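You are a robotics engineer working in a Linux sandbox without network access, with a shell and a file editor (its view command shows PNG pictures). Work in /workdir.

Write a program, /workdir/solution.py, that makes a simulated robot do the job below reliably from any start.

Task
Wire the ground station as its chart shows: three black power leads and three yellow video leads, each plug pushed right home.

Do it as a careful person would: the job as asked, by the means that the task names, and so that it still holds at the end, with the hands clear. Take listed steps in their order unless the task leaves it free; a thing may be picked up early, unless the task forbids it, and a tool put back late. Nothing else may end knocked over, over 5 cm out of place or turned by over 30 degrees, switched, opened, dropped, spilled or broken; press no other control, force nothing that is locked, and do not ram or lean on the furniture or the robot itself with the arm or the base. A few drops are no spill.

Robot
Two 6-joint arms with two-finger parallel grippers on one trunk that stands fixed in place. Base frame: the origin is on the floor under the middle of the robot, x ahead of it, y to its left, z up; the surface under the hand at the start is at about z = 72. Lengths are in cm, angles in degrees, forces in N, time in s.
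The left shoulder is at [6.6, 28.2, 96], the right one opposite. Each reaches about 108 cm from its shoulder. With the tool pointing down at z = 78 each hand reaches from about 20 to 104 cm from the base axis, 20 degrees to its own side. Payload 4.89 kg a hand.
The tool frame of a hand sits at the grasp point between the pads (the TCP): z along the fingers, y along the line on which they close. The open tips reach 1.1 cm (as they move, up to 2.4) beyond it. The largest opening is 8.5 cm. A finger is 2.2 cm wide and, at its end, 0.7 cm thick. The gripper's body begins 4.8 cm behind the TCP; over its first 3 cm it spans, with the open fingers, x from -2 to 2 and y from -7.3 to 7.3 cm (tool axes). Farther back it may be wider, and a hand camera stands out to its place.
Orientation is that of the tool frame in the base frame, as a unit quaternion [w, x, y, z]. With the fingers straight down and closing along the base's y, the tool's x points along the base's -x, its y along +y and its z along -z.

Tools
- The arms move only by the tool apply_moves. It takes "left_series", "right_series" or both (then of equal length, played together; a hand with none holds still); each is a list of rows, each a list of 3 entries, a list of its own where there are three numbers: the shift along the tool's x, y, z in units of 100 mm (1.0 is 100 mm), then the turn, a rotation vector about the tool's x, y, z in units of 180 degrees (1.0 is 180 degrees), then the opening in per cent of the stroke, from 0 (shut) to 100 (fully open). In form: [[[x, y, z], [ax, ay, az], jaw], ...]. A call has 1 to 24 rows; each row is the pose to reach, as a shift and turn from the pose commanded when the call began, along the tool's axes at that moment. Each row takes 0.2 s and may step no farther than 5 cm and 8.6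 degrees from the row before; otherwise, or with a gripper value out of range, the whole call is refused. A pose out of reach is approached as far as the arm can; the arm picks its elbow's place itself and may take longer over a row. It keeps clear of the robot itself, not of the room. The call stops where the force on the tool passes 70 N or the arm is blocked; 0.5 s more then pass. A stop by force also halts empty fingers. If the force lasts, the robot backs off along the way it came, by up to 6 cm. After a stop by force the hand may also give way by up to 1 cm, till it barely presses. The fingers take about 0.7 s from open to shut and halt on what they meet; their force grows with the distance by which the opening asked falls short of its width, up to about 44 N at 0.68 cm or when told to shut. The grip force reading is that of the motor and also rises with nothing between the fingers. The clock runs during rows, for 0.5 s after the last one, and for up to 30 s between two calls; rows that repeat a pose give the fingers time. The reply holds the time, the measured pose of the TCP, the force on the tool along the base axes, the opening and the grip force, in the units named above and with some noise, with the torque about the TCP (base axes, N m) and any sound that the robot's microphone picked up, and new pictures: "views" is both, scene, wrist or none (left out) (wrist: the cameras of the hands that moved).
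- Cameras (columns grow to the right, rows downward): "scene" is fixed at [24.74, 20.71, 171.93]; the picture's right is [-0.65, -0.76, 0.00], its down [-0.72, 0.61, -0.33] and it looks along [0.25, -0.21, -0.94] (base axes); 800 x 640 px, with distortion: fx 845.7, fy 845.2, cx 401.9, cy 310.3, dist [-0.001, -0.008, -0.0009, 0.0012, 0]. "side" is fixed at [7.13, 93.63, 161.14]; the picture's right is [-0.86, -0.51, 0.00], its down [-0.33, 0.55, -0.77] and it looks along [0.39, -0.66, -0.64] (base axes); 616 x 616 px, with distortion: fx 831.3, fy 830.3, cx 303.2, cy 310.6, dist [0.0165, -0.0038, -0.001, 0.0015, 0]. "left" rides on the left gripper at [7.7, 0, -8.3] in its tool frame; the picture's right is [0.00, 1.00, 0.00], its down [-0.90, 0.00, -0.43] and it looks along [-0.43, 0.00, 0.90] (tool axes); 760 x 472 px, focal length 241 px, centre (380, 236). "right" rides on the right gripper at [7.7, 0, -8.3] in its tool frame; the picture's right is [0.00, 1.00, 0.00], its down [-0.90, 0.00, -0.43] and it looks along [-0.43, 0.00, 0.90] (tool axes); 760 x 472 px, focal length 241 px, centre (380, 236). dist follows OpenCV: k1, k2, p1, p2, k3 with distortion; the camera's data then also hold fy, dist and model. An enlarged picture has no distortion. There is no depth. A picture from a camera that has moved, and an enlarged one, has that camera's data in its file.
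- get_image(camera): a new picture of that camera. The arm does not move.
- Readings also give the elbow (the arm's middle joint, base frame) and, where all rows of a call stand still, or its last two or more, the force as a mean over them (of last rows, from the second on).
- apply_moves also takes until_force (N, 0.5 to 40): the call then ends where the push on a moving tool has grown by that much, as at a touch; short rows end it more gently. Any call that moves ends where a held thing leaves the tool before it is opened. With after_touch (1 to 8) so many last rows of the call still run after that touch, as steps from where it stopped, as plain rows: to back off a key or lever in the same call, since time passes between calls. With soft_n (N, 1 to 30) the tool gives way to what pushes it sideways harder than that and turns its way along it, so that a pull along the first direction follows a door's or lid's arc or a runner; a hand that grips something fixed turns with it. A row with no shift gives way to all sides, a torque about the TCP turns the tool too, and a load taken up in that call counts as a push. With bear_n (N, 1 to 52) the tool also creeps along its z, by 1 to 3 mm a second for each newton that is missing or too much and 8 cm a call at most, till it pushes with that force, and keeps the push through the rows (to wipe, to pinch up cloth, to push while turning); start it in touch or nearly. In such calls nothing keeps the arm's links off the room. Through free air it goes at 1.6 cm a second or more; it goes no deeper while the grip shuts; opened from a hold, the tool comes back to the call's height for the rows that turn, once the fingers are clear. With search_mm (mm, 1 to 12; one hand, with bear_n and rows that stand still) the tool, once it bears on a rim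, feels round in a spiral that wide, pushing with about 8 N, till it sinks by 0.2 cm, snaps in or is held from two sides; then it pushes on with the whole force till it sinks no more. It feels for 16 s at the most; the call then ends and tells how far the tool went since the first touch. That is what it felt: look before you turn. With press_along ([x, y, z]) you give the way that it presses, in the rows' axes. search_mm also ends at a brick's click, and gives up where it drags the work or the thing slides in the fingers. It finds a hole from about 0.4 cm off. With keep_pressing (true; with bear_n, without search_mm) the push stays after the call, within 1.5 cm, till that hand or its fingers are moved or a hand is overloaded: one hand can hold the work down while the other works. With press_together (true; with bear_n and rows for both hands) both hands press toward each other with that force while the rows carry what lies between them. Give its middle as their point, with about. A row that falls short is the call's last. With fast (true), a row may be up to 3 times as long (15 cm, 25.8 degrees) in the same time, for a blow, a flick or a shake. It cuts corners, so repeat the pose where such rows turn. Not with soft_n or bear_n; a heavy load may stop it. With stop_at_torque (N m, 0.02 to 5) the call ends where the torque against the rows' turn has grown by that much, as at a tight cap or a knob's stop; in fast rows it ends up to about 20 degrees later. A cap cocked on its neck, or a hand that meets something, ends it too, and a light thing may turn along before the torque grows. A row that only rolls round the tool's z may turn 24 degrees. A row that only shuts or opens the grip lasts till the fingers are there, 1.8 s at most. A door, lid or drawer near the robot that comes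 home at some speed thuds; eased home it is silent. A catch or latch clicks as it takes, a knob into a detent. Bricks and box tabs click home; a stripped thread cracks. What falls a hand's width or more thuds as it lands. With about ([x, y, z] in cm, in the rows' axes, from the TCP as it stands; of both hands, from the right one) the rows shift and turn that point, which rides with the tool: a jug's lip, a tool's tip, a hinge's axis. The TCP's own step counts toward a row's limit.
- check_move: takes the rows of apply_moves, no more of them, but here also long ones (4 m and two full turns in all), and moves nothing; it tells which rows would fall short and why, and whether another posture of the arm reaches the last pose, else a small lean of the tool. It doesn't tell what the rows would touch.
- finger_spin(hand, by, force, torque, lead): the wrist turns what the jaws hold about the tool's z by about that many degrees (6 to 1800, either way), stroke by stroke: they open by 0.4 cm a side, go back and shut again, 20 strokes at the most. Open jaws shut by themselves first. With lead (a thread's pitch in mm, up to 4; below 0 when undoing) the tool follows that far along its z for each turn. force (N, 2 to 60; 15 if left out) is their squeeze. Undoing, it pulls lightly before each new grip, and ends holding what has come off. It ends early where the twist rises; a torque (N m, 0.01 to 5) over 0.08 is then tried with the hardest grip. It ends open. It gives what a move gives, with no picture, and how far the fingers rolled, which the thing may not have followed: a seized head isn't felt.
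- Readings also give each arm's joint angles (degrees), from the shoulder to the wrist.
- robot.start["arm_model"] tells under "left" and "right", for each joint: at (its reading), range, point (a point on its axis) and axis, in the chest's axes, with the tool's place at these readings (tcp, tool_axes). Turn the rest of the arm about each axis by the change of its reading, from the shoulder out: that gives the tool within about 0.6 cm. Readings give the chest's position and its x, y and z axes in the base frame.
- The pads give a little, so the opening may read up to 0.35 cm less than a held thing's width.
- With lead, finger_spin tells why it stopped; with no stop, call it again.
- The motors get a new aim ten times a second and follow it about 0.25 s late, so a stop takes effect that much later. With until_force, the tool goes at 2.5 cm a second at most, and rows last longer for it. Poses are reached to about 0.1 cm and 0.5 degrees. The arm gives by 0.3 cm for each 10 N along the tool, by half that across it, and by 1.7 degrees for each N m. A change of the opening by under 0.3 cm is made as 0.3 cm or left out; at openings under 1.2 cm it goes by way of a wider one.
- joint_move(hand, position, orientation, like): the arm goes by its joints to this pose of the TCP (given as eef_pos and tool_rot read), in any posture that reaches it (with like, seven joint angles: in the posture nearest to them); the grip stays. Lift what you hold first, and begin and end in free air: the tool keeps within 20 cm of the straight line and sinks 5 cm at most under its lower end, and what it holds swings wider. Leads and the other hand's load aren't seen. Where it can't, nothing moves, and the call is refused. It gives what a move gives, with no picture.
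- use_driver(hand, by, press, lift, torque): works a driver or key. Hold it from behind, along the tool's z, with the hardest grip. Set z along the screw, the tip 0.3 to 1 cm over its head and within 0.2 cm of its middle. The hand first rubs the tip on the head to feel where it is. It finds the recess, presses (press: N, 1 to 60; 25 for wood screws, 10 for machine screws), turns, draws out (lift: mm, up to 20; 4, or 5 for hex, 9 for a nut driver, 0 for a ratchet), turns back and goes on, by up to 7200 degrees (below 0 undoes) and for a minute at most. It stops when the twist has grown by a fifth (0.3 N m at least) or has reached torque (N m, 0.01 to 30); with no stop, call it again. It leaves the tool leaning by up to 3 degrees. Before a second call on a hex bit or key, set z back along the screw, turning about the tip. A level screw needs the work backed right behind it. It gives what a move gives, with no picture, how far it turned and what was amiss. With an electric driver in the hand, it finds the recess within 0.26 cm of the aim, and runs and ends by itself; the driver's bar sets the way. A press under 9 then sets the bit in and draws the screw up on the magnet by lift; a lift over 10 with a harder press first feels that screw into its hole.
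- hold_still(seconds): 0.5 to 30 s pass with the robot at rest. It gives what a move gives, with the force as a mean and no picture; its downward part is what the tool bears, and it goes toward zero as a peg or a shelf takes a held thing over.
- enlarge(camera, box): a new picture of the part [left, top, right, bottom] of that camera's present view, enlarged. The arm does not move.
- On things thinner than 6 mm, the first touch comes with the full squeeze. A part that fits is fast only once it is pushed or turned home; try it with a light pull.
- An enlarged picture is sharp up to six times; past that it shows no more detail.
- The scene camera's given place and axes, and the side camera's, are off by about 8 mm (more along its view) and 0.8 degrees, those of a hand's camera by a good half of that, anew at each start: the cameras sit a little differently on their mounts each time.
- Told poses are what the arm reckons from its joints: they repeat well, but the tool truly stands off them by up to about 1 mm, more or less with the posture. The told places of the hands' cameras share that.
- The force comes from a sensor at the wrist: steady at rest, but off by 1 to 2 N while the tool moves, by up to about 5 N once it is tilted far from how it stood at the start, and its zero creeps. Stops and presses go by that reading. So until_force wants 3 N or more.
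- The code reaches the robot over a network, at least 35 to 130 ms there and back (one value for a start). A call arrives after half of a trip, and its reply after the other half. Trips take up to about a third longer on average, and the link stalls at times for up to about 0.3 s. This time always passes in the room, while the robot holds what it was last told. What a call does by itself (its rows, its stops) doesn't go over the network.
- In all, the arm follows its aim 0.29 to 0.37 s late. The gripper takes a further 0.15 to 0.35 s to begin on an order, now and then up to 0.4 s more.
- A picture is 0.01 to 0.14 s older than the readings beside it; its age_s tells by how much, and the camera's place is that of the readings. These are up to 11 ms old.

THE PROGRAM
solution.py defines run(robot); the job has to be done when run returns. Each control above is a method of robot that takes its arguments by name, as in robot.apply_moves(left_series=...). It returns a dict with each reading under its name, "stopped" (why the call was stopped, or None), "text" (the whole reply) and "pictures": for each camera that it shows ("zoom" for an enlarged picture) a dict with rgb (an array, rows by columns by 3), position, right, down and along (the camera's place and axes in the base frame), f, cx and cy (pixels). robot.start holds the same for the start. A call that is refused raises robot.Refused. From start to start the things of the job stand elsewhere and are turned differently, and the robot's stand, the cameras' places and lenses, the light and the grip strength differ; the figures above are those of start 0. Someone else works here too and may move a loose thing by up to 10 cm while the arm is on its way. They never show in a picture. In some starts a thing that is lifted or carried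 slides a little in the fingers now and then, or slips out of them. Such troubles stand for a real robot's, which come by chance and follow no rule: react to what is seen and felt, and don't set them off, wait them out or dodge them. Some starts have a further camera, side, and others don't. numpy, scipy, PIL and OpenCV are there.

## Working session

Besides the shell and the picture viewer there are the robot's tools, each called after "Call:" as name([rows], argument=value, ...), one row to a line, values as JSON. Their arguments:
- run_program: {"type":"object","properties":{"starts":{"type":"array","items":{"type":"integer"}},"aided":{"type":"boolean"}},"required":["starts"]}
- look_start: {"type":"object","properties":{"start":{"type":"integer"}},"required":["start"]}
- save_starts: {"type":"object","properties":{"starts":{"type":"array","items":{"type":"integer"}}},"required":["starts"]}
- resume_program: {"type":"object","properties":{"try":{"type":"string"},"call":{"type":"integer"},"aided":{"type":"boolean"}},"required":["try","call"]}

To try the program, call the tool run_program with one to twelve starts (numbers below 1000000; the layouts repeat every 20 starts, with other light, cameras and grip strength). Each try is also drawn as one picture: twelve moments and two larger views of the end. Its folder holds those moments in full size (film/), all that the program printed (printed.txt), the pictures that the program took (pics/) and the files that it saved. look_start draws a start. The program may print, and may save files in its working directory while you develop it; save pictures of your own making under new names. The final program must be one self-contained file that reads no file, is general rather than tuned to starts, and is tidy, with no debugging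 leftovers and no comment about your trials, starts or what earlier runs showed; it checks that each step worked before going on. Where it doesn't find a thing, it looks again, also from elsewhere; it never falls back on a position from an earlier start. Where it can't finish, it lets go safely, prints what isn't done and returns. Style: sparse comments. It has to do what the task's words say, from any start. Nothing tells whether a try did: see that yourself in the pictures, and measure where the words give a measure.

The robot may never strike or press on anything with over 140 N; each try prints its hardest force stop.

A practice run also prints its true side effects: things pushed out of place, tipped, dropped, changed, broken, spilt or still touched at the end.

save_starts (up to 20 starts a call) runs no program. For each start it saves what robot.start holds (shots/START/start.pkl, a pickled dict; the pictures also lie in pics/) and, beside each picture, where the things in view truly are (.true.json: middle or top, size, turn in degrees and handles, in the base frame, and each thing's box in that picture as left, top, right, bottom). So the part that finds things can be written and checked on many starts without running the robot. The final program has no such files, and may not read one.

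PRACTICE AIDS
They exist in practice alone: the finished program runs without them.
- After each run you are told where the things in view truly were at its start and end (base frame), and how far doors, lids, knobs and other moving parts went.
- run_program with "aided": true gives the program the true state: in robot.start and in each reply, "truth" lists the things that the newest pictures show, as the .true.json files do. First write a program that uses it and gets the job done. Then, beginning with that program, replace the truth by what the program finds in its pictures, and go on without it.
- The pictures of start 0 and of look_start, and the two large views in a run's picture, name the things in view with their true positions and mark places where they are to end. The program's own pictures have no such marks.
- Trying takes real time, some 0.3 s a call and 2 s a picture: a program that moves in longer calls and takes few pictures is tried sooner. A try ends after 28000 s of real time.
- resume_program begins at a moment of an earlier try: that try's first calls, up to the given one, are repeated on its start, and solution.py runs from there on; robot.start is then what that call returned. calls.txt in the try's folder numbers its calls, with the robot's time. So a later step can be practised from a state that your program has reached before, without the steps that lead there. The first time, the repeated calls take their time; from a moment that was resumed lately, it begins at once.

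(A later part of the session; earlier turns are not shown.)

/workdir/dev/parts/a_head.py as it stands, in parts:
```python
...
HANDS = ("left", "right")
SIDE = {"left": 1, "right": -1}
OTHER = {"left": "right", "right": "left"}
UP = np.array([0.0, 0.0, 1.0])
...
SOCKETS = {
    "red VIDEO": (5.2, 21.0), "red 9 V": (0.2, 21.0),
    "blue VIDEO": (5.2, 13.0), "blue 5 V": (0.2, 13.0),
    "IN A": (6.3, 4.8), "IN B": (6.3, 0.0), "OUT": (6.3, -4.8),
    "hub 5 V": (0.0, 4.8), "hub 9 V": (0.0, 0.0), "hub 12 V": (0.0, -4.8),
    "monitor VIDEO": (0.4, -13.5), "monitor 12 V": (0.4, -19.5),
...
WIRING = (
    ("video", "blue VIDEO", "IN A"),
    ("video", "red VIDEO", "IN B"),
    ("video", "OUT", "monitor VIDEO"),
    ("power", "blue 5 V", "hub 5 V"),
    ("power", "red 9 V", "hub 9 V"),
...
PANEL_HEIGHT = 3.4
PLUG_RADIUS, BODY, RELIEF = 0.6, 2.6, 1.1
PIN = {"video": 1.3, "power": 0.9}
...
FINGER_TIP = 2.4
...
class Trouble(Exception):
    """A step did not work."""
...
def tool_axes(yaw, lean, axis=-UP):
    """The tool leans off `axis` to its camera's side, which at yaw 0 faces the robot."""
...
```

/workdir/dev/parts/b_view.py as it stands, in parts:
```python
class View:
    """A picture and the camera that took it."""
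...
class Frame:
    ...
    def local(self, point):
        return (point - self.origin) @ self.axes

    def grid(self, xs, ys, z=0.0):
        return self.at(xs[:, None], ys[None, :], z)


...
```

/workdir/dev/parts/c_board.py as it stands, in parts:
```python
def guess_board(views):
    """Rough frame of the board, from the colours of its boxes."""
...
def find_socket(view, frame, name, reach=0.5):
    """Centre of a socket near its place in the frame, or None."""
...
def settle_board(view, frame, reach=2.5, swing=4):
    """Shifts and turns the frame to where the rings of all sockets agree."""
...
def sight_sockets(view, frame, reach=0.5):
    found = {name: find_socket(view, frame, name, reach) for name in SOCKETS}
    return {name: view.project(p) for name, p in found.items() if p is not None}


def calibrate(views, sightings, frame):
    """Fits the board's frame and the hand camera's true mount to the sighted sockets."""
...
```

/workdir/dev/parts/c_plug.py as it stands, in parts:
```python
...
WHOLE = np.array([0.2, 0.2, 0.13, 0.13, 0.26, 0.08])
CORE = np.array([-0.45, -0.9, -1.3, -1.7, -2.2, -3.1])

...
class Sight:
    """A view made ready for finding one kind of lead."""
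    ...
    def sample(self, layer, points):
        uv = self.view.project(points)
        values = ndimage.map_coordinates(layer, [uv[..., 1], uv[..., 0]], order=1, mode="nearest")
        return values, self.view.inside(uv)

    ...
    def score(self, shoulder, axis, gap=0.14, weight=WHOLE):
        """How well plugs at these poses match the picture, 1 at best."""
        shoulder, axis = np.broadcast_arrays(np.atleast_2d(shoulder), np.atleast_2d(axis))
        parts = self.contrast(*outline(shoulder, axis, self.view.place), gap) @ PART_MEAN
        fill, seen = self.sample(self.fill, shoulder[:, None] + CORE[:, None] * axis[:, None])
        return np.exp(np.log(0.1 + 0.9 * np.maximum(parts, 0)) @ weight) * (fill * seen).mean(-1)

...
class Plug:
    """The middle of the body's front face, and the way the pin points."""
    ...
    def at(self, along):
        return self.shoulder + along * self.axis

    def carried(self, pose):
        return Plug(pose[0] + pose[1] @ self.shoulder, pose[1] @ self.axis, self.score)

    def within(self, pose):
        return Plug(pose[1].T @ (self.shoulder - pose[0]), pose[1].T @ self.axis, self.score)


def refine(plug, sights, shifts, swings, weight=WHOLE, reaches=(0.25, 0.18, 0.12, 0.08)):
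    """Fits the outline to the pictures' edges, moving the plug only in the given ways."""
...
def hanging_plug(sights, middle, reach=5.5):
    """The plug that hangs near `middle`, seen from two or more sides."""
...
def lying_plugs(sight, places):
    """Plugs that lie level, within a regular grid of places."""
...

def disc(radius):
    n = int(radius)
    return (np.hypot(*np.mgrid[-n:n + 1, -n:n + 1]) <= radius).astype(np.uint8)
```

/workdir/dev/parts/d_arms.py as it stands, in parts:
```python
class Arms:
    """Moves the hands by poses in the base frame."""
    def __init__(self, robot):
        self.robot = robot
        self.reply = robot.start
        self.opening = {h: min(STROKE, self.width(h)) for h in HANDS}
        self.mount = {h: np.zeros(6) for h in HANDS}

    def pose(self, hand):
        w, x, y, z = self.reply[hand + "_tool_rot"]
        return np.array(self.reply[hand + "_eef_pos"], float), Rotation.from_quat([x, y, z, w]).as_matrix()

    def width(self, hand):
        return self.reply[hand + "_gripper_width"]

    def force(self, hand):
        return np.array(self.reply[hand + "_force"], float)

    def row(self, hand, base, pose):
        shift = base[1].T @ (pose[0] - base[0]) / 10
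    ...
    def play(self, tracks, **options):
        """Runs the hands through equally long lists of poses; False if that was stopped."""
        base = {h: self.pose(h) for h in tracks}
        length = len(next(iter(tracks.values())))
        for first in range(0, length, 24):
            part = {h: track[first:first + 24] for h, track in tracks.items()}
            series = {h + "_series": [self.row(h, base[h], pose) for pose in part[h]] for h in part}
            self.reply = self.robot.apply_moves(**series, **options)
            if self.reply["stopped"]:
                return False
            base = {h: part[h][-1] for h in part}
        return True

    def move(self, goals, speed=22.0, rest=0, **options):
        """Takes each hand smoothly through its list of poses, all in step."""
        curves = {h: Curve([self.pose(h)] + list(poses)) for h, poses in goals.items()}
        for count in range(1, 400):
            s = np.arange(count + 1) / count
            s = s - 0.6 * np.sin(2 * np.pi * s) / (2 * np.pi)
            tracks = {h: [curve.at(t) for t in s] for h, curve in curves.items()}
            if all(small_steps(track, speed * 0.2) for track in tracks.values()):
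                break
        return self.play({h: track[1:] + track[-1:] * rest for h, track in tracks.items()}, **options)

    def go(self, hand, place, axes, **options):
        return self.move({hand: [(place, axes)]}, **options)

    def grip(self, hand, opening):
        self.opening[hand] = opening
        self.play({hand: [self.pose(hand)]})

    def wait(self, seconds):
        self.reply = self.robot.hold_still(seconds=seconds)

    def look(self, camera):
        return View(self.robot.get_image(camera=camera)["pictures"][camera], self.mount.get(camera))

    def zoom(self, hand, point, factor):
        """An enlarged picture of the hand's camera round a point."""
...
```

```bash
cd /workdir; python - <<'E'
s=open('dev/parts/d_arms.py').read()
s=s.replace('''        self.mount = {h: np.zeros(6) for h in HANDS}
''','''        self.mount = {h: np.zeros(6) for h in HANDS}
        self.heard = ""

    def call(self, control, **arguments):
        self.reply = getattr(self.robot, control)(**arguments)
        self.heard += str(self.reply.get("heard", "")) + " "
''')
s=s.replace('''            self.reply = self.robot.apply_moves(**series, **options)
''','''            self.call("apply_moves", **series, **options)
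''')
s=s.replace('''    def move(self, goals, speed=22.0, rest=0, **options):
        """Takes each hand smoothly through its list of poses, all in step."""
''','''    def plan(self, goals, speed):
''')
s=s.replace('''        return self.play({h: track[1:] + track[-1:] * rest for h, track in tracks.items()}, **options)

    def go(self, hand, place, axes, **options):
        return self.move({hand: [(place, axes)]}, **options)
''','''        return {h: track[1:] for h, track in tracks.items()}

    def move(self, goals, speed=22.0):
        """Takes each hand smoothly through its list of poses, all in step."""
        if not self.play(self.plan(goals, speed)):
            raise Trouble(self.reply["stopped"])
        for hand, poses in goals.items():
            if np.linalg.norm(self.pose(hand)[0] - poses[-1][0]) > 1.5:
                raise Trouble(f"the {hand} hand fell short of its goal")

    def go(self, hand, *poses, speed=22.0):
        self.move({hand: poses}, speed)

    def feel(self, hand, pose, force):
        """A slow move that ends at a touch; True if the way was free."""
        return self.play(self.plan({hand: [pose]}, 3.0), until_force=force)

    def push_down(self, hand, force, search):
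        """Feels round for a hole and pushes into it."""
        pose = self.pose(hand)
        self.play({hand: [pose] * 3}, bear_n=force, search_mm=search, press_along=(pose[1].T @ -UP).tolist())
''')
s=s.replace('self.reply = self.robot.hold_still(seconds=seconds)','self.call("hold_still", seconds=seconds)')
s=s.replace('''    def force(self, hand):
        return np.array(self.reply[hand + "_force"], float)

''','')
open('dev/parts/d_arms.py','w').write(s)
s=open('dev/parts/c_plug.py').read()
s=s.replace('''CORE = np''','''FRONT = np.array([0.1, 0.1, 0.0, 0.0, 0.8, 0.0])
CORE = np''')
s=s.replace('''def disc(radius):''','''def crowding(plug, sights):
    """How much of the room that the fingers need beside a lying plug is taken."""
    cell = 0.1
    along, across = np.mgrid[-30:31, -40:41] * cell
    places = plug.middle - 0.3 * UP + along[..., None] * plug.axis + across[..., None] * np.cross(UP, plug.axis)
    taken = 0
    for sight in sights:
        tone = sight.sample(sight.tone, places)[0].astype(np.float32)
        thin = cv2.morphologyEx(tone, cv2.MORPH_TOPHAT, disc(1.3 / cell))
        taken = np.maximum(taken, np.clip(thin * 1.5 - 1, 0, 1))
    return taken[(np.abs(along) < 1.3) & (np.abs(across) > 0.9) & (np.abs(across) < 2.2)].mean()


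def disc(radius):''')
open('dev/parts/c_plug.py','w').write(s)
E
cat > dev/parts/e_job.py <<'E'


LEAN = 30.0
# A well taken plug, in the tool frame: it leans off the fingers and stands clear of their tips.
GRASP = Plug([0.75, 0.0, 3.18], [np.sin(np.radians(LEAN)), 0.0, np.cos(np.radians(LEAN))])
HANG = 28.3
SPOT = (-15.0, 0.0, 2.5)
BOARD_FRONT = -4.5
PUSH = 36


class Job:
    def __init__(self, robot):
        self.arms = Arms(robot)
        self.board = None
        self.boards = {}
        self.held = dict.fromkeys(HANDS)
        self.seated = set()
        self.missed = []

    def axes(self, hand, out, lean=LEAN, axis=-UP):
        """Tool axes with the camera turned `out` degrees to the hand's own side."""
        return tool_axes(self.board.yaw - SIDE[hand] * out, lean, axis)

    def holding(self, hand, shoulder, out, plug=GRASP, axis=-UP, back=0.0):
        """The pose that puts a plug in the hand at `shoulder`, pointing along `axis`."""
        axes = self.axes(hand, out, np.degrees(np.arctan2(plug.axis[0], plug.axis[2])), axis)
        return shoulder - axes @ (plug.shoulder + [0, 0, back]), axes

    def raised(self, hand, height):
        place, axes = self.arms.pose(hand)
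        return place + UP * max(0.0, self.board.origin[2] + height - place[2]), axes

    def socket(self, hand, name):
        return self.boards[hand].at(*SOCKETS[name])

    def holds(self, hand):
        return self.arms.opening[hand] == 0 and self.arms.width(hand) > 0.2

    def park(self, *hands):
        goals = {}
        for hand in hands:
            home = self.board.at(-18, SIDE[hand] * 45, 30), self.axes(hand, 0, 0)
            if np.linalg.norm(self.arms.pose(hand)[0] - home[0]) > 2:
                goals[hand] = [self.raised(hand, 18), home]
        if goals:
            self.arms.move(goals)

    def release(self, hand, opening):
        self.held[hand] = None
        self.arms.grip(hand, opening)
        place, axes = self.arms.pose(hand)
        self.arms.go(hand, (place - 5.5 * axes[:, 2], axes))

    def find_board(self):
        pictures = self.arms.robot.start["pictures"]
        score, self.board = guess_board([View(pictures[c]) for c in ("scene",) + HANDS])
        if score < 0.5:
            self.park(*HANDS)
            score, self.board = guess_board([self.arms.look(c) for c in ("scene",) + HANDS])
        self.park(*HANDS)
        for hand in HANDS:
            self.survey(hand)

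    def survey(self, hand):
        """Measures the board and the camera's mount, in this hand's own reckoning."""
        views, sightings = [], []
        for _ in range(3):
            for out, lean, distance in ((0, 0, 16), (70, 10, 16), (45, 35, 16), (0, 35, 9), (-45, 35, 16), (-70, 10, 16)):
                axes = self.axes(hand, out, lean)
                self.arms.go(hand, (self.board.at(1, SIDE[hand] * 2) - axes @ [5.2, 0, distance], axes))
                view = self.arms.look(hand)
                seen = sight_sockets(view, settle_board(view, self.board))
                if len(seen) >= 4:
                    views.append(view)
                    sightings.append(seen)
            if len(views) >= 4:
                board, mount, misfit = calibrate(views, sightings, self.board)
                dev('survey', hand, [len(s) for s in sightings], board.origin, board.yaw, misfit)  #DEV
                if misfit < 0.4:
                    self.board = self.boards[hand] = board
                    self.arms.mount[hand] = mount
                    note('cal', mount=self.arms.mount, boards={h: (b.origin, b.yaw) for h, b in self.boards.items()})  #DEV
                    return self.park(hand)
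            self.board = guess_board(views + [self.arms.look("scene")])[1]
        raise Trouble("the sockets were not found")

    def plugs_on_table(self, hand, kind, view, xs, ys):
        """Lying plugs, each with how good it is to pick, the best first."""
        board = self.boards[hand]
        sights = {k: Sight(view, k) for k in PIN}
        rated = []
        for plug in lying_plugs(sights[kind], board.grid(xs, ys, PLUG_RADIUS - PANEL_HEIGHT)):
            forward = abs(plug.axis @ board.axes[:, 0])
            fingers = board.local(plug.middle)[0] + 1.2 * forward + 2.1 * np.sqrt(1 - forward ** 2)
            failures = sum(np.linalg.norm(plug.middle - p) < 1.2 for p in self.missed)
            merit = plug.score - 1.5 * crowding(plug, sights.values()) - 0.25 * failures
            rated.append((merit - np.clip(fingers - BOARD_FRONT + 0.3, 0, 1), plug))
        dev('table', [(round(m, 2), round(p.score, 2), board.local(p.middle)[:2]) for m, p in sorted(rated, key=lambda r: -r[0])[:6]])  #DEV
        return sorted(rated, key=lambda r: -r[0])

    def choose_plug(self, kind):
        hand = "left" if kind == "video" else "right"
        self.park(OTHER[hand])
        self.arms.opening[hand] = 5.0
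        rated = []
        for y, factor in ((-5, 2.0), (12, 1.7), (-22, 1.5), (30, 1.3)):
            y *= SIDE[hand]
            self.arms.go(hand, self.raised(hand, 18), (self.board.at(-8, y, 22), self.axes(hand, 0, -10)))
            view = self.arms.zoom(hand, self.board.at(-16, y, -PANEL_HEIGHT), factor)
            rated += self.plugs_on_table(hand, kind, view, np.arange(-29, BOARD_FRONT, 0.2), y + np.arange(-30, 30, 0.2))
            if rated and max(r[0] for r in rated) > 0.55:
                break
        if not rated:
            raise Trouble(f"no {kind} plug is in view")
        return max(rated, key=lambda r: r[0])[1]

    def pick(self, kind):
        """Takes a lead by one plug, just as that lies."""
        arms = self.arms
        rough = self.choose_plug(kind)
        self.missed.append(rough.middle)
        hand = "right" if rough.axis[1] < 0 else "left"
        self.park(OTHER[hand])

        def over(plug, height):
            place = plug.middle + UP * (FINGER_TIP - 0.3 + height)
            return place, tool_axes(np.degrees(np.arctan2(-plug.axis[1], -plug.axis[0])), 0)

        arms.opening[hand] = 5.0
        arms.go(hand, self.raised(hand, 18), over(rough, 12))
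        x, y, _ = self.boards[hand].local(rough.middle)
        span = np.arange(-5, 5, 0.15)
        rated = self.plugs_on_table(hand, kind, arms.zoom(hand, rough.middle, 3), x + span, y + span)
        near = [p for _, p in rated if np.linalg.norm(p.middle - rough.middle) < 1.3 and p.axis @ rough.axis > 0.7]
        if not near:
            raise Trouble("the plug is not where it was seen")
        plug = near[0]
        arms.opening[hand] = 2.3
        arms.go(hand, over(plug, 5))
        arms.go(hand, over(plug, 2), speed=12)
        arms.feel(hand, over(plug, 0), 6)
        if arms.pose(hand)[0][2] > over(plug, 0.25)[0][2]:
            raise Trouble("something lies under the fingers")
        arms.grip(hand, 0)
        dev('picked', hand, plug.middle, arms.width(hand))  #DEV
        if not 0.9 < arms.width(hand) < 1.45 + 0.1 * len(self.missed):
            self.release(hand, 2.6)
            raise Trouble("the fingers did not close on one plug")
        self.missed = []

    def dangling(self, hand):
        """The pose at which the lead's other plug hangs at the hand-over spot."""
        spot = self.board.at(*SPOT)
        if self.held[hand] is None:
            axes = self.axes(hand, 60)
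            return spot + UP * 32 - axes @ [-3, 0, 1.8], axes
        return self.holding(hand, spot + UP * 26.5, 60)

    def hand_over(self, holder, kind):
        """Lifts the lead clear and takes its free plug with the other hand."""
        arms, taker = self.arms, OTHER[holder]
        self.park(taker)
        arms.go(holder, self.raised(holder, 40), speed=16)
        place, axes = self.dangling(holder)
        arms.opening[taker] = 5.0
        arms.move({holder: [(place + UP * 5, axes), (place, axes)],
                   taker: [self.holding(taker, self.board.at(*SPOT), 100, back=back) for back in (22, 12)]})
        self.take(taker, kind)

    def side_by_side(self):
        self.arms.move({h: [self.raised(h, 14), self.holding(h, self.board.at(SPOT[0], SIDE[h] * 10, 18), 70)]
                        for h in HANDS}, 18)

    def retake(self, hand, kind):
        """Lets this hand's plug hang from the other hand, and takes it anew."""
        holder = OTHER[hand]
        self.side_by_side()
        self.arms.move({holder: [self.dangling(holder)],
                        hand: [self.holding(hand, self.board.at(SPOT[0], SIDE[hand] * 2, SPOT[2] + 2), 70)]}, 16)
        self.release(hand, 5.0)
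        self.take(hand, kind)

    def watch(self, hand, kind, middle, reach):
        sights = []
        for out in (120, 90, 60):
            self.arms.go(hand, self.holding(hand, middle - UP * BODY / 2, out, back=reach + 2.5))
            if not sights:
                self.arms.wait(2.0)
            sights.append(Sight(self.arms.zoom(hand, middle, 12 / reach), kind))
        plug = hanging_plug(sights, middle, reach)
        if plug is not None: dev('hanging', hand, self.board.local(plug.shoulder), plug.axis, [s.score(plug.shoulder, plug.axis)[0] for s in sights])  #DEV
        if plug is not None: note('hanging', shoulder=plug.shoulder, axis=plug.axis, middle=middle, reach=reach, kind=kind)  #DEV
        return sights, plug

    def take(self, hand, kind):
        """Takes the hanging plug so that it can be pushed in."""
        arms, spot = self.arms, self.board.at(*SPOT)
        for rise, reach in ((1.3, 5.5), (1.3, 7.0), (8.0, 7.0)):
            sights, plug = self.watch(hand, kind, spot + UP * rise, reach)
            if not self.holds(OTHER[hand]):
                raise Trouble("the lead slipped")
            if plug is None or plug.score < 0.45 or plug.axis[2] > -0.8:
                continue
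            arms.go(hand, *(self.holding(hand, plug.shoulder, 60, axis=plug.axis, back=b) for b in (4, 0)), speed=12)
            sights.append(Sight(arms.zoom(hand, plug.middle, 4), kind))
            plug = refine(plug, sights, np.eye(3), np.eye(3)[:2])
            close = refine(plug, sights[-1:], arms.pose(hand)[1][:, :2].T, [], reaches=(0.4, 0.25, 0.12))
            dev('close', plug.within(arms.pose(hand)).shoulder - GRASP.shoulder, sights[-1].score(plug.shoulder, plug.axis), close.shoulder - plug.shoulder, close.score)  #DEV
            if close.score < 0.25 or np.linalg.norm(close.shoulder - plug.shoulder) > 0.5:
                arms.go(hand, self.holding(hand, plug.shoulder, 60, axis=plug.axis, back=7))
                continue
            arms.go(hand, self.holding(hand, plug.shoulder, 60, axis=plug.axis))
            arms.grip(hand, 0)
            if abs(arms.width(hand) - 2 * PLUG_RADIUS) < 0.2:
                self.held[hand] = GRASP
                self.check_grasp(hand, kind, arms.zoom(hand, plug.middle, 4))  #DEV
                return
            self.release(hand, 5.0)
        self.lay_down()
        raise Trouble("the hanging plug could not be taken")

    def check_grasp(self, hand, kind, view):
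        """Follows a plug that has slid along the fingers."""
        pose = self.arms.pose(hand)
        plug, sight = self.held[hand].carried(pose), Sight(view, kind)
        slides = np.arange(-1.0, 1.5, 0.05)
        scores = sight.score(plug.shoulder + slides[:, None] * plug.axis, plug.axis, 0.1, FRONT)
        plug = refine(Plug(plug.at(slides[np.argmax(scores)]), plug.axis), [sight],
                      [plug.axis, pose[1][:, 1]], [], FRONT, (0.12, 0.08))
        dev('grasp', hand, plug.within(pose).shoulder - GRASP.shoulder, plug.score, self.arms.width(hand))  #DEV
        if plug.score > 0.4:
            self.held[hand] = plug.within(pose)

    def aside(self, hand, socket):
        """Where a hand waits with its plug while the other one works at `socket`."""
        return self.holding(hand, socket + self.board.axes @ [-2, SIDE[hand] * 19, 13], 50)

    def seat(self, hand, kind, name):
        """Pushes the held plug home, lets go of it and parks the hand."""
        arms, socket = self.arms, self.socket(hand, name)

        def above(height, short=0.0):
            shoulder = socket + self.board.axes @ [-short, 0, PIN[kind] + height]
            return self.holding(hand, shoulder, 12, self.held[hand])

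        arms.go(hand, above(9, 2), speed=16)
        for search in (5, 9, 12):
            arms.go(hand, above(4, 1), above(1.2), speed=12)
            view = arms.zoom(hand, socket + UP * 2, 3.2)
            self.check_grasp(hand, kind, view)
            seen = find_socket(view, self.boards[hand], name)
            dev('socket', name, None if seen is None else seen - socket)  #DEV
            if seen is not None and np.linalg.norm(seen - socket) < 0.35:
                socket = seen
            arms.go(hand, above(0.15), speed=10)
            arms.heard = ""
            arms.push_down(hand, PUSH, search)
            end = self.held[hand].carried(arms.pose(hand)).shoulder - socket
            dev('pushed', end, arms.heard)  #DEV
            if "snap" in arms.heard:
                self.seated.add(name)
                self.release(hand, 2.8)
                arms.zoom(hand, socket + UP * 2, 3)  #DEV
                return self.park(hand)
            place, axes = arms.pose(hand)
            arms.go(hand, (place + UP * 2.5, axes), speed=8)
        self.held[hand] = None
        raise Trouble(f"the plug did not go into {name}")

    def unplug(self, hand, name):
        arms, socket = self.arms, self.socket(hand, name)
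        arms.opening[hand] = 2.8
        arms.go(hand, self.holding(hand, socket + UP * 10, 12, back=8))
        arms.go(hand, *(self.holding(hand, socket, 12, back=b) for b in (7, 3, 0)), speed=10)
        arms.grip(hand, 0)
        self.seated.discard(name)
        self.held[hand] = GRASP
        arms.go(hand, self.holding(hand, socket + UP * 3, 12), speed=4)
        arms.go(hand, self.raised(hand, 14), speed=14)

    def lay_down(self):
        """Puts whatever the hands hold on the table in front of the board."""
        holders = [h for h in HANDS if self.holds(h)]
        self.park(*(h for h in HANDS if h not in holders))
        if len(holders) == 2:
            self.side_by_side()
        goals = {}
        for hand in holders:
            y = np.clip(self.board.local(self.arms.pose(hand)[0])[1], -18, 18)
            goals[hand] = [self.raised(hand, 14)] + [
                self.holding(hand, self.board.at(-12, y + SIDE[hand] * 2, z), 70) for z in (10, 2 - PANEL_HEIGHT)]
        if goals:
            self.arms.move(goals, 14)
        for hand in holders:
            self.release(hand, 4.0)
        self.park(*HANDS)

    def advance(self, kind, names):
        """Does the next step for one lead, from whatever state it is in."""
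        for hand in HANDS:
            if not self.holds(hand) or abs(self.arms.width(hand) - 2 * PLUG_RADIUS) > 0.25:
                self.held[hand] = None
        holders = [h for h in HANDS if self.holds(h)]
        loose = [h for h in HANDS if names[h] not in self.seated]
        poor = [h for h in loose if self.held[h] is None]
        if len(loose) == 1:
            hand, other = loose[0], OTHER[loose[0]]
            if not poor:
                self.park(other)
                return self.seat(hand, kind, names[hand])
            if holders:
                self.arms.go(hand, self.raised(hand, 12), self.aside(hand, self.socket(other, names[other])), speed=14)
            else:
                self.park(hand)
            self.unplug(other, names[other])
        elif not holders:
            self.pick(kind)
        elif len(holders) == 1:
            self.hand_over(holders[0], kind)
        elif poor:
            self.retake(poor[0], kind)
        else:
            first = "right" if SOCKETS[names["left"]][1] > 5 else "left"
            socket = self.socket(first, names[first])
            self.side_by_side()
            self.arms.move({first: [self.holding(first, socket + self.board.axes @ [-2, 0, 12], 12)],
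                            OTHER[first]: [self.aside(OTHER[first], socket)]}, 16)
            self.seat(first, kind, names[first])

    def wire(self, kind, names):
        troubles = 0
        while not self.seated.issuperset(names.values()) and troubles < 10:
            try:
                self.advance(kind, names)
            except Trouble as trouble:
                troubles += 1
                print(f"{names['left']} to {names['right']}: {trouble}")
                self.arms.wait(1.0)
        self.lay_down()


def run(robot):
    robot = Rec(robot)  #DEV
    job = Job(robot)
    try:
        job.find_board()
        for kind, left, right in WIRING:
            dev('LEAD', kind, left, right)  #DEV
            job.wire(kind, {"left": left, "right": right})
            job.arms.look("scene")  #DEV
    except (Trouble, robot.Refused) as trouble:
        print("Stopped:", trouble)
    for kind, left, right in WIRING:
        if not job.seated.issuperset((left, right)):
            print(f"Not done: the {kind} lead from {left} to {right}.")
E
cat > dev/parts/z_rec.py <<'E'


import pickle as _pk, time as _time, sys as _sys
_REC=[None]; _T0=_time.time()
def _fmt(v):
    if isinstance(v,np.ndarray): return '['+' '.join('%.2f'%x for x in v.ravel())+']'
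    if isinstance(v,(float,np.floating)): return '%.2f'%v
    if isinstance(v,(list,tuple)): return '('+', '.join(_fmt(x) for x in v)+')'
    return str(v)
def dev(*a):
    r=_REC[0]; r.log.write('%4d t=%5.0f r=%4.0f '%(r.n,r.t,_time.time()-_T0)+' '.join(_fmt(v) for v in a)+'\n'); r.log.flush()
def note(name,**kw): _REC[0].note(name,**kw)
class Rec:
    def __init__(s, robot):
        _REC[0]=s; s.r=robot; s.start=robot.start; s.Refused=robot.Refused; s.n=0; s.t=0; s.tag=''; s.f=open('rec.pkl','wb'); s.log=open('log.txt','w'); s.put('start',{},robot.start)
    def put(s,name,kw,r):
        d={k:v for k,v in r.items() if k!='pictures'}
        d['pictures']={c:{**p,'rgb':cv2.imencode('.jpg',np.asarray(p['rgb']),[cv2.IMWRITE_JPEG_QUALITY,97,cv2.IMWRITE_JPEG_SAMPLING_FACTOR,cv2.IMWRITE_JPEG_SAMPLING_FACTOR_444])[1]} for c,p in r.get('pictures',{}).items()}
        _pk.dump((s.n,s.tag,name,kw,d),s.f); s.f.flush()
    def note(s,name,**kw): _pk.dump((s.n,s.tag,'note:'+name,kw,{'pictures':{}}),s.f); s.f.flush()
    def __getattr__(s,name):
        fn=getattr(s.r,name)
        def call(**kw):
            f=_sys._getframe(1); tag=''
            while f and not tag:
                if type(f.f_locals.get('self')).__name__=='Job': tag=f.f_code.co_name
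                f=f.f_back
            s.tag=tag
            r=fn(**kw); s.n+=1; s.t=r.get('t',s.t); s.put(name,kw,r)
            extra=[l for l in r['text'].split('\n') if not l.startswith(('left_','right_','chest','t:','left joints','right joints')) and l.strip()]
            if extra and name not in('get_image','enlarge'): dev('   [%s]'%tag,' | '.join(e.replace('; the commanded pose is now the measured one','')[:110] for e in extra))
            return r
        return call
E
cat > dev/build.sh <<'E'
#!/bin/bash
cd /workdir/dev/parts
if [ "$1" = final ]; then cat a_head.py b_view.py c_board.py c_plug.py d_arms.py e_job.py | grep -v '#DEV' > /workdir/solution.py
else cat a_head.py b_view.py c_board.py c_plug.py d_arms.py e_job.py z_rec.py | sed 's/print(f"{names\[/dev("TROUBLE", trouble); print(f"{names[/' > /workdir/solution.py; fi
python -m py_compile /workdir/solution.py && wc -l /workdir/solution.py
E
chmod +x dev/build.sh; dev/build.sh; python -c "import cv2; print(cv2.IMWRITE_JPEG_SAMPLING_FACTOR_444)"; df -h /workdir | tail -1; du -sh runs/*
```

```text
964 /workdir/solution.py
1118481
/dev/vda        252G  2.0G   80G   3% /
13M	runs/002_start0
15M	runs/003_start0
17M	runs/004_start0
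26M	runs/005_start7
85M	runs/006_start7
17M	runs/007_start7
18M	runs/008_start7
118M	runs/009_start4
111M	runs/009_start8
```

Call:
run_program(starts=[0,1], aided=true)

```text
start 0: the program ran to its end; ended at 1526 s after 691 calls; force stops 0; side effects: none; picture: runs/010_start0/film.png
truly, at the start (base frame, cm): power lead middle [39.0, 26.1, 72.3]; power plug middle [36.0, 16.2, 72.6], turned -159.0 degrees; power plug middle [39.1, 15.6, 72.6], turned -118.0 degrees; power lead middle [43.0, 12.2, 72.3]; power plug middle [43.3, 1.8, 72.6], turned -128.0 degrees; power plug middle [46.7, 2.5, 72.6], turned -30.0 degrees; power lead middle [54.3, 15.9, 72.2]; power plug middle [51.5, 6.2, 72.6], turned -103.0 degrees; power plug middle [54.8, 5.3, 72.6], turned -38.0 degrees; video lead middle [37.5, -11.2, 72.3]; video plug middle [35.3, -0.8, 72.6], turned -31.0 degrees; video plug middle [38.7, -0.6, 72.6], turned -143.0 degrees; video lead middle [43.7, -15.7, 72.3]; video plug middle [43.4, -5.1, 72.6], turned -42.0 degrees; video plug middle [46.8, -5.5, 72.6], turned -154.0 degrees; video lead middle [53.3, -12.7, 72.2]
truly, at the end (base frame, cm): power lead middle [57.0, 8.8, 77.5]; power plug middle [60.4, 4.3, 76.8], turned 22.0 degrees; power plug middle [60.5, 12.5, 77.2], turned -80.0 degrees; power lead middle [57.7, 9.8, 79.0]; power plug middle [60.4, -0.5, 76.8], turned 20.0 degrees; power plug middle [60.6, 20.5, 76.8], turned -81.0 degrees; power lead middle [57.6, -13.1, 77.3]; power plug middle [60.8, -20.0, 76.8], turned 52.0 degrees; power plug middle [60.4, -5.3, 76.8], turned -72.0 degrees; video lead middle [64.2, 10.9, 77.8]; video plug middle [65.6, 12.5, 76.6], turned 171.0 degrees; video plug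 middle [66.7, 4.3, 76.6], turned -103.0 degrees; video lead middle [69.1, 9.6, 77.9]; video plug middle [66.7, -0.5, 76.6], turned -117.0 degrees; video plug middle [65.6, 20.5, 76.6], turned 37.0 degrees; video lead middle [52.8, 13.1, 76.4]
blue VIDEO to IN A: the plug did not go into IN A
blue VIDEO to IN A: the hanging plug could not be taken
OUT to monitor VIDEO: the hanging plug could not be taken
OUT to monitor VIDEO: the hanging plug could not be taken
OUT to monitor VIDEO: the plug is not where it was seen
OUT to monitor VIDEO: the plug is not where it was seen
OUT to monitor VIDEO: the plug is not where it was seen
OUT to monitor VIDEO: something lies under the fingers
OUT to monitor VIDEO: something lies under the fingers
OUT to monitor VIDEO: the plug is not where it was seen
OUT to monitor VIDEO: the plug is not where it was seen
OUT to monitor VIDEO: the plug is not where it was seen
Not done: the video lead from OUT to monitor VIDEO.

start 1: the program ran to its end; ended at 844 s after 430 calls; force stops 0; side effects: none; picture: runs/010_start1/film.png
truly, at the start (base frame, cm): power lead middle [38.8, 16.6, 72.2]; power plug middle [40.5, 6.4, 72.6], turned 19.0 degrees; power plug middle [43.7, 7.5, 72.6], turned 19.0 degrees; power lead middle [55.3, 25.9, 72.3]; power plug middle [53.2, 15.7, 72.6], turned -48.0 degrees; power plug middle [56.8, 15.5, 72.6], turned 164.0 degrees; power lead middle [57.0, 12.6, 72.3]; power plug middle [52.7, 3.1, 72.6], turned -174.0 degrees; power plug middle [56.0, 2.2, 72.6], turned -114.0 degrees; video lead middle [40.0, -21.3, 72.3]; video plug middle [39.9, -10.6, 72.6], turned -42.0 degrees; video plug middle [43.3, -11.2, 72.6], turned -155.0 degrees; video lead middle [48.8, -13.5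, 72.3]; video plug middle [44.8, -3.6, 72.6], turned -21.0 degrees; video plug middle [48.1, -2.9, 72.6], turned -133.0 degrees; video lead middle [59.0, -15.7, 72.2]
truly, at the end (base frame, cm): power lead middle [62.8, 9.4, 77.4]; power plug middle [65.4, 4.3, 76.8], turned -1.0 degrees; power plug middle [65.6, 12.5, 76.8], turned -70.0 degrees; power lead middle [62.9, 9.8, 79.0]; power plug middle [65.4, -0.5, 76.8], turned 3.0 degrees; power plug middle [65.6, 20.5, 76.8], turned -72.0 degrees; power lead middle [63.0, -13.0, 77.2]; power plug middle [65.8, -20.0, 76.8], turned 18.0 degrees; power plug middle [65.4, -5.3, 76.8], turned -79.0 degrees; video lead middle [68.8, 9.8, 78.8]; video plug middle [70.6, 20.5, 76.6], turned 174.0 degrees; video plug middle [71.7, -0.5, 76.6], turned -107.0 degrees; video lead middle [69.4, 10.9, 78.1]; video plug middle [70.6, 12.5, 76.6], turned 176.0 degrees; video plug middle [71.7, 4.3, 76.6], turned -106.0 degrees; video lead middle [66.2, -8.8, 78.0]
```

```bash
cd /workdir; cat runs/010_start1/log.txt | cut -c1-210
```

```text
  13 t=   27 r=  21 survey left (12, 9, 10, 10, 10, 10) [65.26 -0.55 75.42] 0.08 0.07
  27 t=   58 r=  43 survey right (10, 10, 11, 8, 9, 7) [65.38 -0.37 75.52] -0.10 0.11
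  29 t=   67 r=  47 LEAD video blue VIDEO IN A
  32 t=   77 r=  52 table ((0.94, 0.95, [-20.53 -3.25]), (0.92, 0.96, [-25.51 -10.28]), (0.91, 0.94, [-17.23 -2.50]), (0.90, 0.90, [-10.11 -5.93]), (0.89, 0.94, [-22.17 -10.80]), (0.71, 0.90, [-7.03 -4.52]))
  35 t=   85 r=  57 table ((0.93, 0.95, [-17.28 -2.51]), (0.69, 0.96, [-20.56 -3.26]))
  39 t=   91 r=  60 picked left [44.70 -3.84 72.62] 1.25
  49 t=  114 r=  84 hanging right [-13.09 -3.17 0.22] [0.00 0.03 -1.00] (0.98, 0.97, 0.98)
  51 t=  117 r=  87 close [-0.01 0.03 0.03] [0.98] [-0.00 0.00 0.00] 0.98
  54 t=  120 r=  89 grasp right [-0.01 0.03 -0.02] 0.98 1.25
  65 t=  139 r= 112 hanging left [-17.08 2.76 1.34] [-0.09 -0.14 -0.99] (0.99, 0.99, 0.98)
  67 t=  141 r= 115 close [-0.06 0.02 -0.06] [0.91] [-0.01 0.01 -0.01] 0.91
  70 t=  144 r= 118 grasp left [0.05 -0.08 0.09] 0.99 1.25
  75 t=  154 r= 132 grasp right [0.01 0.12 0.02] 0.94 1.20
  75 t=  154 r= 132 socket IN A [-0.01 0.02 0.00]
  77 t=  159 r= 139    [seat] the right tool went since the first touch: [-0.06, 0.03, -1.0] | heard: snap | stopped in row 3 (right hand): it sank and bears again, or is held from two sides
  77 t=  159 r= 139 pushed [0.08 0.02 -0.07] snap 
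  85 t=  177 r= 156 grasp left [0.11 -0.11 0.19] 0.40 1.20
  85 t=  177 r= 156 socket blue VIDEO None
  87 t=  182 r= 164    [seat] the left tool went since the first touch: [-0.06, 0.03, -1.11] | heard: snap | stopped in row 3 (left hand): it sank and bears again, or is held from two sides
  87 t=  182 r= 164 pushed [0.14 -0.05 -0.15] snap 
  93 t=  192 r= 172 LEAD video red VIDEO IN B
  96 t=  202 r= 177 table ((0.91, 0.96, [-25.51 -10.28]), (0.91, 0.91, [-10.09 -5.92]), (0.89, 0.94, [-22.17 -10.79]), (0.71, 0.89, [-7.03 -4.51]))
  99 t=  211 r= 183 table ((0.83, 0.91, [-22.24 -10.73]), (0.61, 0.94, [-25.56 -10.23]))
 103 t=  217 r= 186 picked left [39.71 -10.82 72.62] 1.25
 113 t=  240 r= 212 hanging right [-13.53 -3.08 -0.33] [0.00 0.00 -1.00] (0.98, 0.23, 0.98)
 115 t=  243 r= 216 close [-0.04 0.06 0.12] [0.47] [0.26 0.42 0.29] 0.86
 123 t=  255 r= 227 hanging right [-13.63 -3.11 0.24] [-0.02 0.04 -1.00] (0.98, 0.98, 0.98)
 125 t=  258 r= 230 close [0.01 -0.02 0.01] [0.98] [0.01 -0.02 -0.01] 0.98
 128 t=  261 r= 233 grasp right [0.02 0.01 0.03] 0.98 1.25
 139 t=  279 r= 255 hanging left [-17.16 2.66 1.37] [-0.09 -0.16 -0.98] (0.99, 0.99, 0.98)
 141 t=  282 r= 257 close [-0.01 -0.02 0.05] [0.90] [-0.01 0.01 -0.01] 0.90
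 144 t=  284 r= 260 grasp left [-0.03 -0.07 -0.06] 0.99 1.25
 149 t=  294 r= 273 grasp right [0.04 0.10 0.08] 0.94 1.25
 149 t=  294 r= 273 socket IN B [-0.01 0.01 0.00]
 151 t=  300 r= 280    [seat] the right tool went since the first touch: [-0.04, 0.02, -1.05] | heard: snap | stopped in row 3 (right hand): it sank and bears again, or is held from two sides
 151 t=  300 r= 280 pushed [0.12 -0.01 -0.12] snap 
 159 t=  316 r= 296 grasp left [0.01 -0.04 0.01] 0.92 1.25
 159 t=  316 r= 296 socket red VIDEO [-0.00 0.03 0.00]
 161 t=  321 r= 301    [seat] the left tool went since the first touch: [-0.05, 0.01, -1.02] | heard: snap | stopped in row 3 (left hand): it sank and bears again, or is held from two sides
 161 t=  321 r= 301 pushed [0.13 -0.04 -0.12] snap 
 166 t=  330 r= 308 LEAD video OUT monitor VIDEO
 169 t=  340 r= 312 table ((0.90, 0.90, [-10.10 -5.90]), (0.72, 0.88, [-7.05 -4.50]))
 172 t=  346 r= 315 table ((0.82, 0.98, [-7.06 -4.51]), (0.72, 0.98, [-10.12 -5.91]))
 176 t=  353 r= 319 picked left [55.15 -6.47 72.62] 1.25
 186 t=  376 r= 343 hanging right [-13.28 -3.18 -0.40] [0.12 0.04 -0.99] (0.96, 0.30, 0.94)
 188 t=  378 r= 346 close [0.01 0.07 -0.06] [0.35] [0.11 0.52 0.35] 0.83
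 196 t=  390 r= 357 hanging right [-13.72 -3.46 0.40] [0.12 0.06 -0.99] (0.98, 0.97, 0.98)
 198 t=  393 r= 360 close [0.03 0.05 0.00] [0.97] [-0.02 -0.03 -0.02] 0.97
 201 t=  395 r= 362 grasp right [0.01 0.03 0.01] 0.98 1.20
 212 t=  414 r= 385 hanging left [-15.42 2.34 1.41] [-0.21 -0.07 -0.98] (0.99, 0.99, 0.98)
 214 t=  416 r= 388 close [0.00 -0.07 -0.01] [0.98] [-0.02 0.01 -0.01] 0.98
 217 t=  419 r= 391 grasp left [0.00 -0.09 0.01] 0.99 1.25
 222 t=  429 r= 405 grasp left [0.03 -0.07 0.05] 0.95 1.25
 222 t=  429 r= 405 socket OUT [-0.01 0.01 0.00]
 224 t=  435 r= 413    [seat] the left tool went since the first touch: [-0.04, 0.0, -1.17] | heard: snap | stopped in row 3 (left hand): it sank and bears again, or is held from two sides
 224 t=  435 r= 413 pushed [0.20 -0.07 -0.24] snap 
 232 t=  452 r= 430 grasp right [0.04 0.11 0.07] 0.99 1.25
 232 t=  452 r= 430 socket monitor VIDEO [0.03 0.03 0.00]
 234 t=  457 r= 436    [seat] the right tool went since the first touch: [-0.01, -0.01, -0.98] | heard: snap | stopped in row 3 (right hand): it sank and bears again, or is held from two sides
 234 t=  457 r= 436 pushed [0.12 -0.00 -0.13] snap 
 240 t=  466 r= 443 LEAD power blue 5 V hub 5 V
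 243 t=  476 r= 449 table ((0.93, 0.93, [-24.87 6.77]), (0.92, 0.92, [-21.67 7.89]), (0.87, 0.89, [-12.26 16.05]), (0.86, 0.86, [-12.68 3.54]), (0.85, 0.86, [-9.41 2.66]), (0.54, 0.57, [-12.62 17.19]))
 246 t=  487 r= 453 table ((0.68, 0.72, [-22.28 8.59]), (0.59, 0.61, [-25.79 8.37]), (0.54, 0.62, [-21.91 7.02]), (0.51, 0.51, [-22.87 10.60]), (0.45, 0.72, [-24.92 6.94]))
 250 t=  493 r= 457 picked right [40.47 6.61 72.72] 1.20
 260 t=  516 r= 481 hanging left [-13.43 3.24 -0.09] [-0.02 -0.05 -1.00] (0.98, 0.97, 0.96)
 262 t=  519 r= 484 close [-0.02 -0.07 0.05] [0.79] [-0.01 0.01 -0.01] 0.80
 265 t=  522 r= 487 grasp left [0.01 -0.08 0.02] 0.99 1.25
 276 t=  541 r= 509 hanging right [-16.92 -2.91 1.36] [-0.04 0.13 -0.99] (0.98, 0.98, 0.90)
 278 t=  543 r= 511 close [-0.05 -0.04 -0.02] [0.80] [-0.00 -0.00 -0.00] 0.79
 281 t=  546 r= 514 grasp right [0.05 0.07 0.09] 0.62 1.25
 286 t=  556 r= 530 grasp right [0.07 0.11 0.13] 0.91 1.25
 286 t=  556 r= 530 socket hub 5 V [-0.01 0.01 0.00]
 288 t=  562 r= 538    [seat] the right tool went since the first touch: [-0.02, 0.01, -0.8] | heard: snap | stopped in row 3 (right hand): it sank and bears again, or is held from two sides
 288 t=  562 r= 538 pushed [0.16 0.04 -0.14] snap 
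 296 t=  579 r= 555 grasp left [0.02 -0.04 0.04] 0.98 1.25
 296 t=  579 r= 555 socket blue 5 V None
 298 t=  586 r= 566    [seat] the left tool went since the first touch: [-0.07, 0.01, -0.91] | heard: snap | stopped in row 3 (left hand): it sank and bears again, or is held from two sides
 298 t=  586 r= 566 pushed [0.18 0.02 -0.13] snap 
 304 t=  596 r= 573 LEAD power red 9 V hub 9 V
 307 t=  605 r= 578 table ((0.87, 0.89, [-12.26 16.06]), (0.86, 0.87, [-12.67 3.56]), (0.86, 0.86, [-9.40 2.66]), (0.57, 0.59, [-12.60 17.13]), (0.57, 0.61, [-8.82 17.50]), (0.50, 0.50, [-8.62 18.67]))
 310 t=  615 r= 583 table ((0.66, 0.72, [-8.90 16.91]), (0.58, 0.61, [-12.57 17.72]), (0.52, 0.53, [-8.66 18.92]), (0.50, 0.79, [-12.24 16.12]), (0.39, 0.52, [-8.77 20.53]))
 314 t=  621 r= 586 picked right [53.17 15.77 72.72] 1.25
 324 t=  644 r= 611 hanging left [-13.03 3.20 -0.13] [0.03 -0.00 -1.00] (0.96, 0.60, 0.67)
 326 t=  647 r= 614 close [-0.11 -0.11 -0.14] [0.72] [-0.02 -0.01 -0.00] 0.74
 329 t=  649 r= 617 grasp left [0.02 -0.11 0.04] 0.99 1.25
 340 t=  668 r= 639 hanging right [-16.17 -2.20 1.49] [-0.05 0.16 -0.99] (0.98, 0.98, 0.87)
 342 t=  670 r= 642 close [0.07 0.04 0.02] [0.86] [-0.04 -0.01 -0.02] 0.85
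 345 t=  674 r= 644 grasp right [-0.01 0.09 -0.01] 0.95 1.25
 350 t=  684 r= 659 grasp right [0.20 0.09 0.34] 0.95 1.20
 350 t=  684 r= 659 socket hub 9 V [0.00 -0.00 0.00]
 352 t=  690 r= 667    [seat] the right tool went since the first touch: [-0.01, -0.01, -0.83] | heard: snap | stopped in row 3 (right hand): it sank and bears again, or is held from two sides
 352 t=  690 r= 667 pushed [0.18 0.03 -0.36] snap 
 360 t=  706 r= 683 grasp left [0.06 -0.05 0.10] 0.99 1.25
 360 t=  706 r= 683 socket red 9 V [0.00 0.02 0.00]
 362 t=  712 r= 691    [seat] the left tool went since the first touch: [-0.03, 0.01, -0.77] | heard: snap | stopped in row 3 (left hand): it sank and bears again, or is held from two sides
 362 t=  712 r= 691 pushed [0.19 -0.03 -0.15] snap 
 367 t=  720 r= 697 LEAD power hub 12 V monitor 12 V
 370 t=  730 r= 702 table ((0.86, 0.87, [-12.66 3.65]), (0.86, 0.86, [-9.42 2.65]))
 373 t=  738 r= 706 table ((0.80, 0.82, [-9.39 2.67]), (0.56, 0.83, [-12.63 3.67]))
 377 t=  744 r= 710 picked right [52.76 3.32 72.72] 1.25
 387 t=  768 r= 736 hanging left [-13.04 2.99 -0.07] [-0.01 -0.06 -1.00] (0.98, 0.96, 0.98)
 389 t=  770 r= 739 close [-0.10 -0.11 -0.05] [0.73] [-0.01 -0.00 -0.00] 0.75
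 392 t=  773 r= 742 grasp left [0.03 -0.10 0.05] 0.99 1.25
 403 t=  791 r= 762 hanging right [-16.17 -2.31 1.40] [-0.08 0.13 -0.99] (0.98, 0.98, 0.98)
 405 t=  794 r= 765 close [-0.01 -0.05 -0.05] [0.82] [-0.01 -0.01 -0.01] 0.80
 408 t=  796 r= 768 grasp right [-0.02 0.06 -0.03] 0.99 1.25
 413 t=  806 r= 784 grasp left [0.05 -0.01 0.09] 0.92 1.25
 413 t=  806 r= 784 socket hub 12 V [0.00 0.04 0.00]
 415 t=  813 r= 792    [seat] the left tool went since the first touch: [-0.02, 0.02, -0.79] | heard: snap | stopped in row 3 (left hand): it sank and bears again, or is held from two sides
 415 t=  813 r= 792 pushed [0.17 0.02 -0.15] snap 
 423 t=  829 r= 811 grasp right [0.01 0.12 0.02] 0.97 1.25
 423 t=  829 r= 811 socket monitor 12 V [0.06 0.02 0.00]
 425 t=  835 r= 818    [seat] the right tool went since the first touch: [-0.01, 0.0, -0.8] | heard: snap | stopped in row 3 (right hand): it sank and bears again, or is held from two sides
 425 t=  835 r= 818 pushed [0.12 0.03 -0.15] snap 
```

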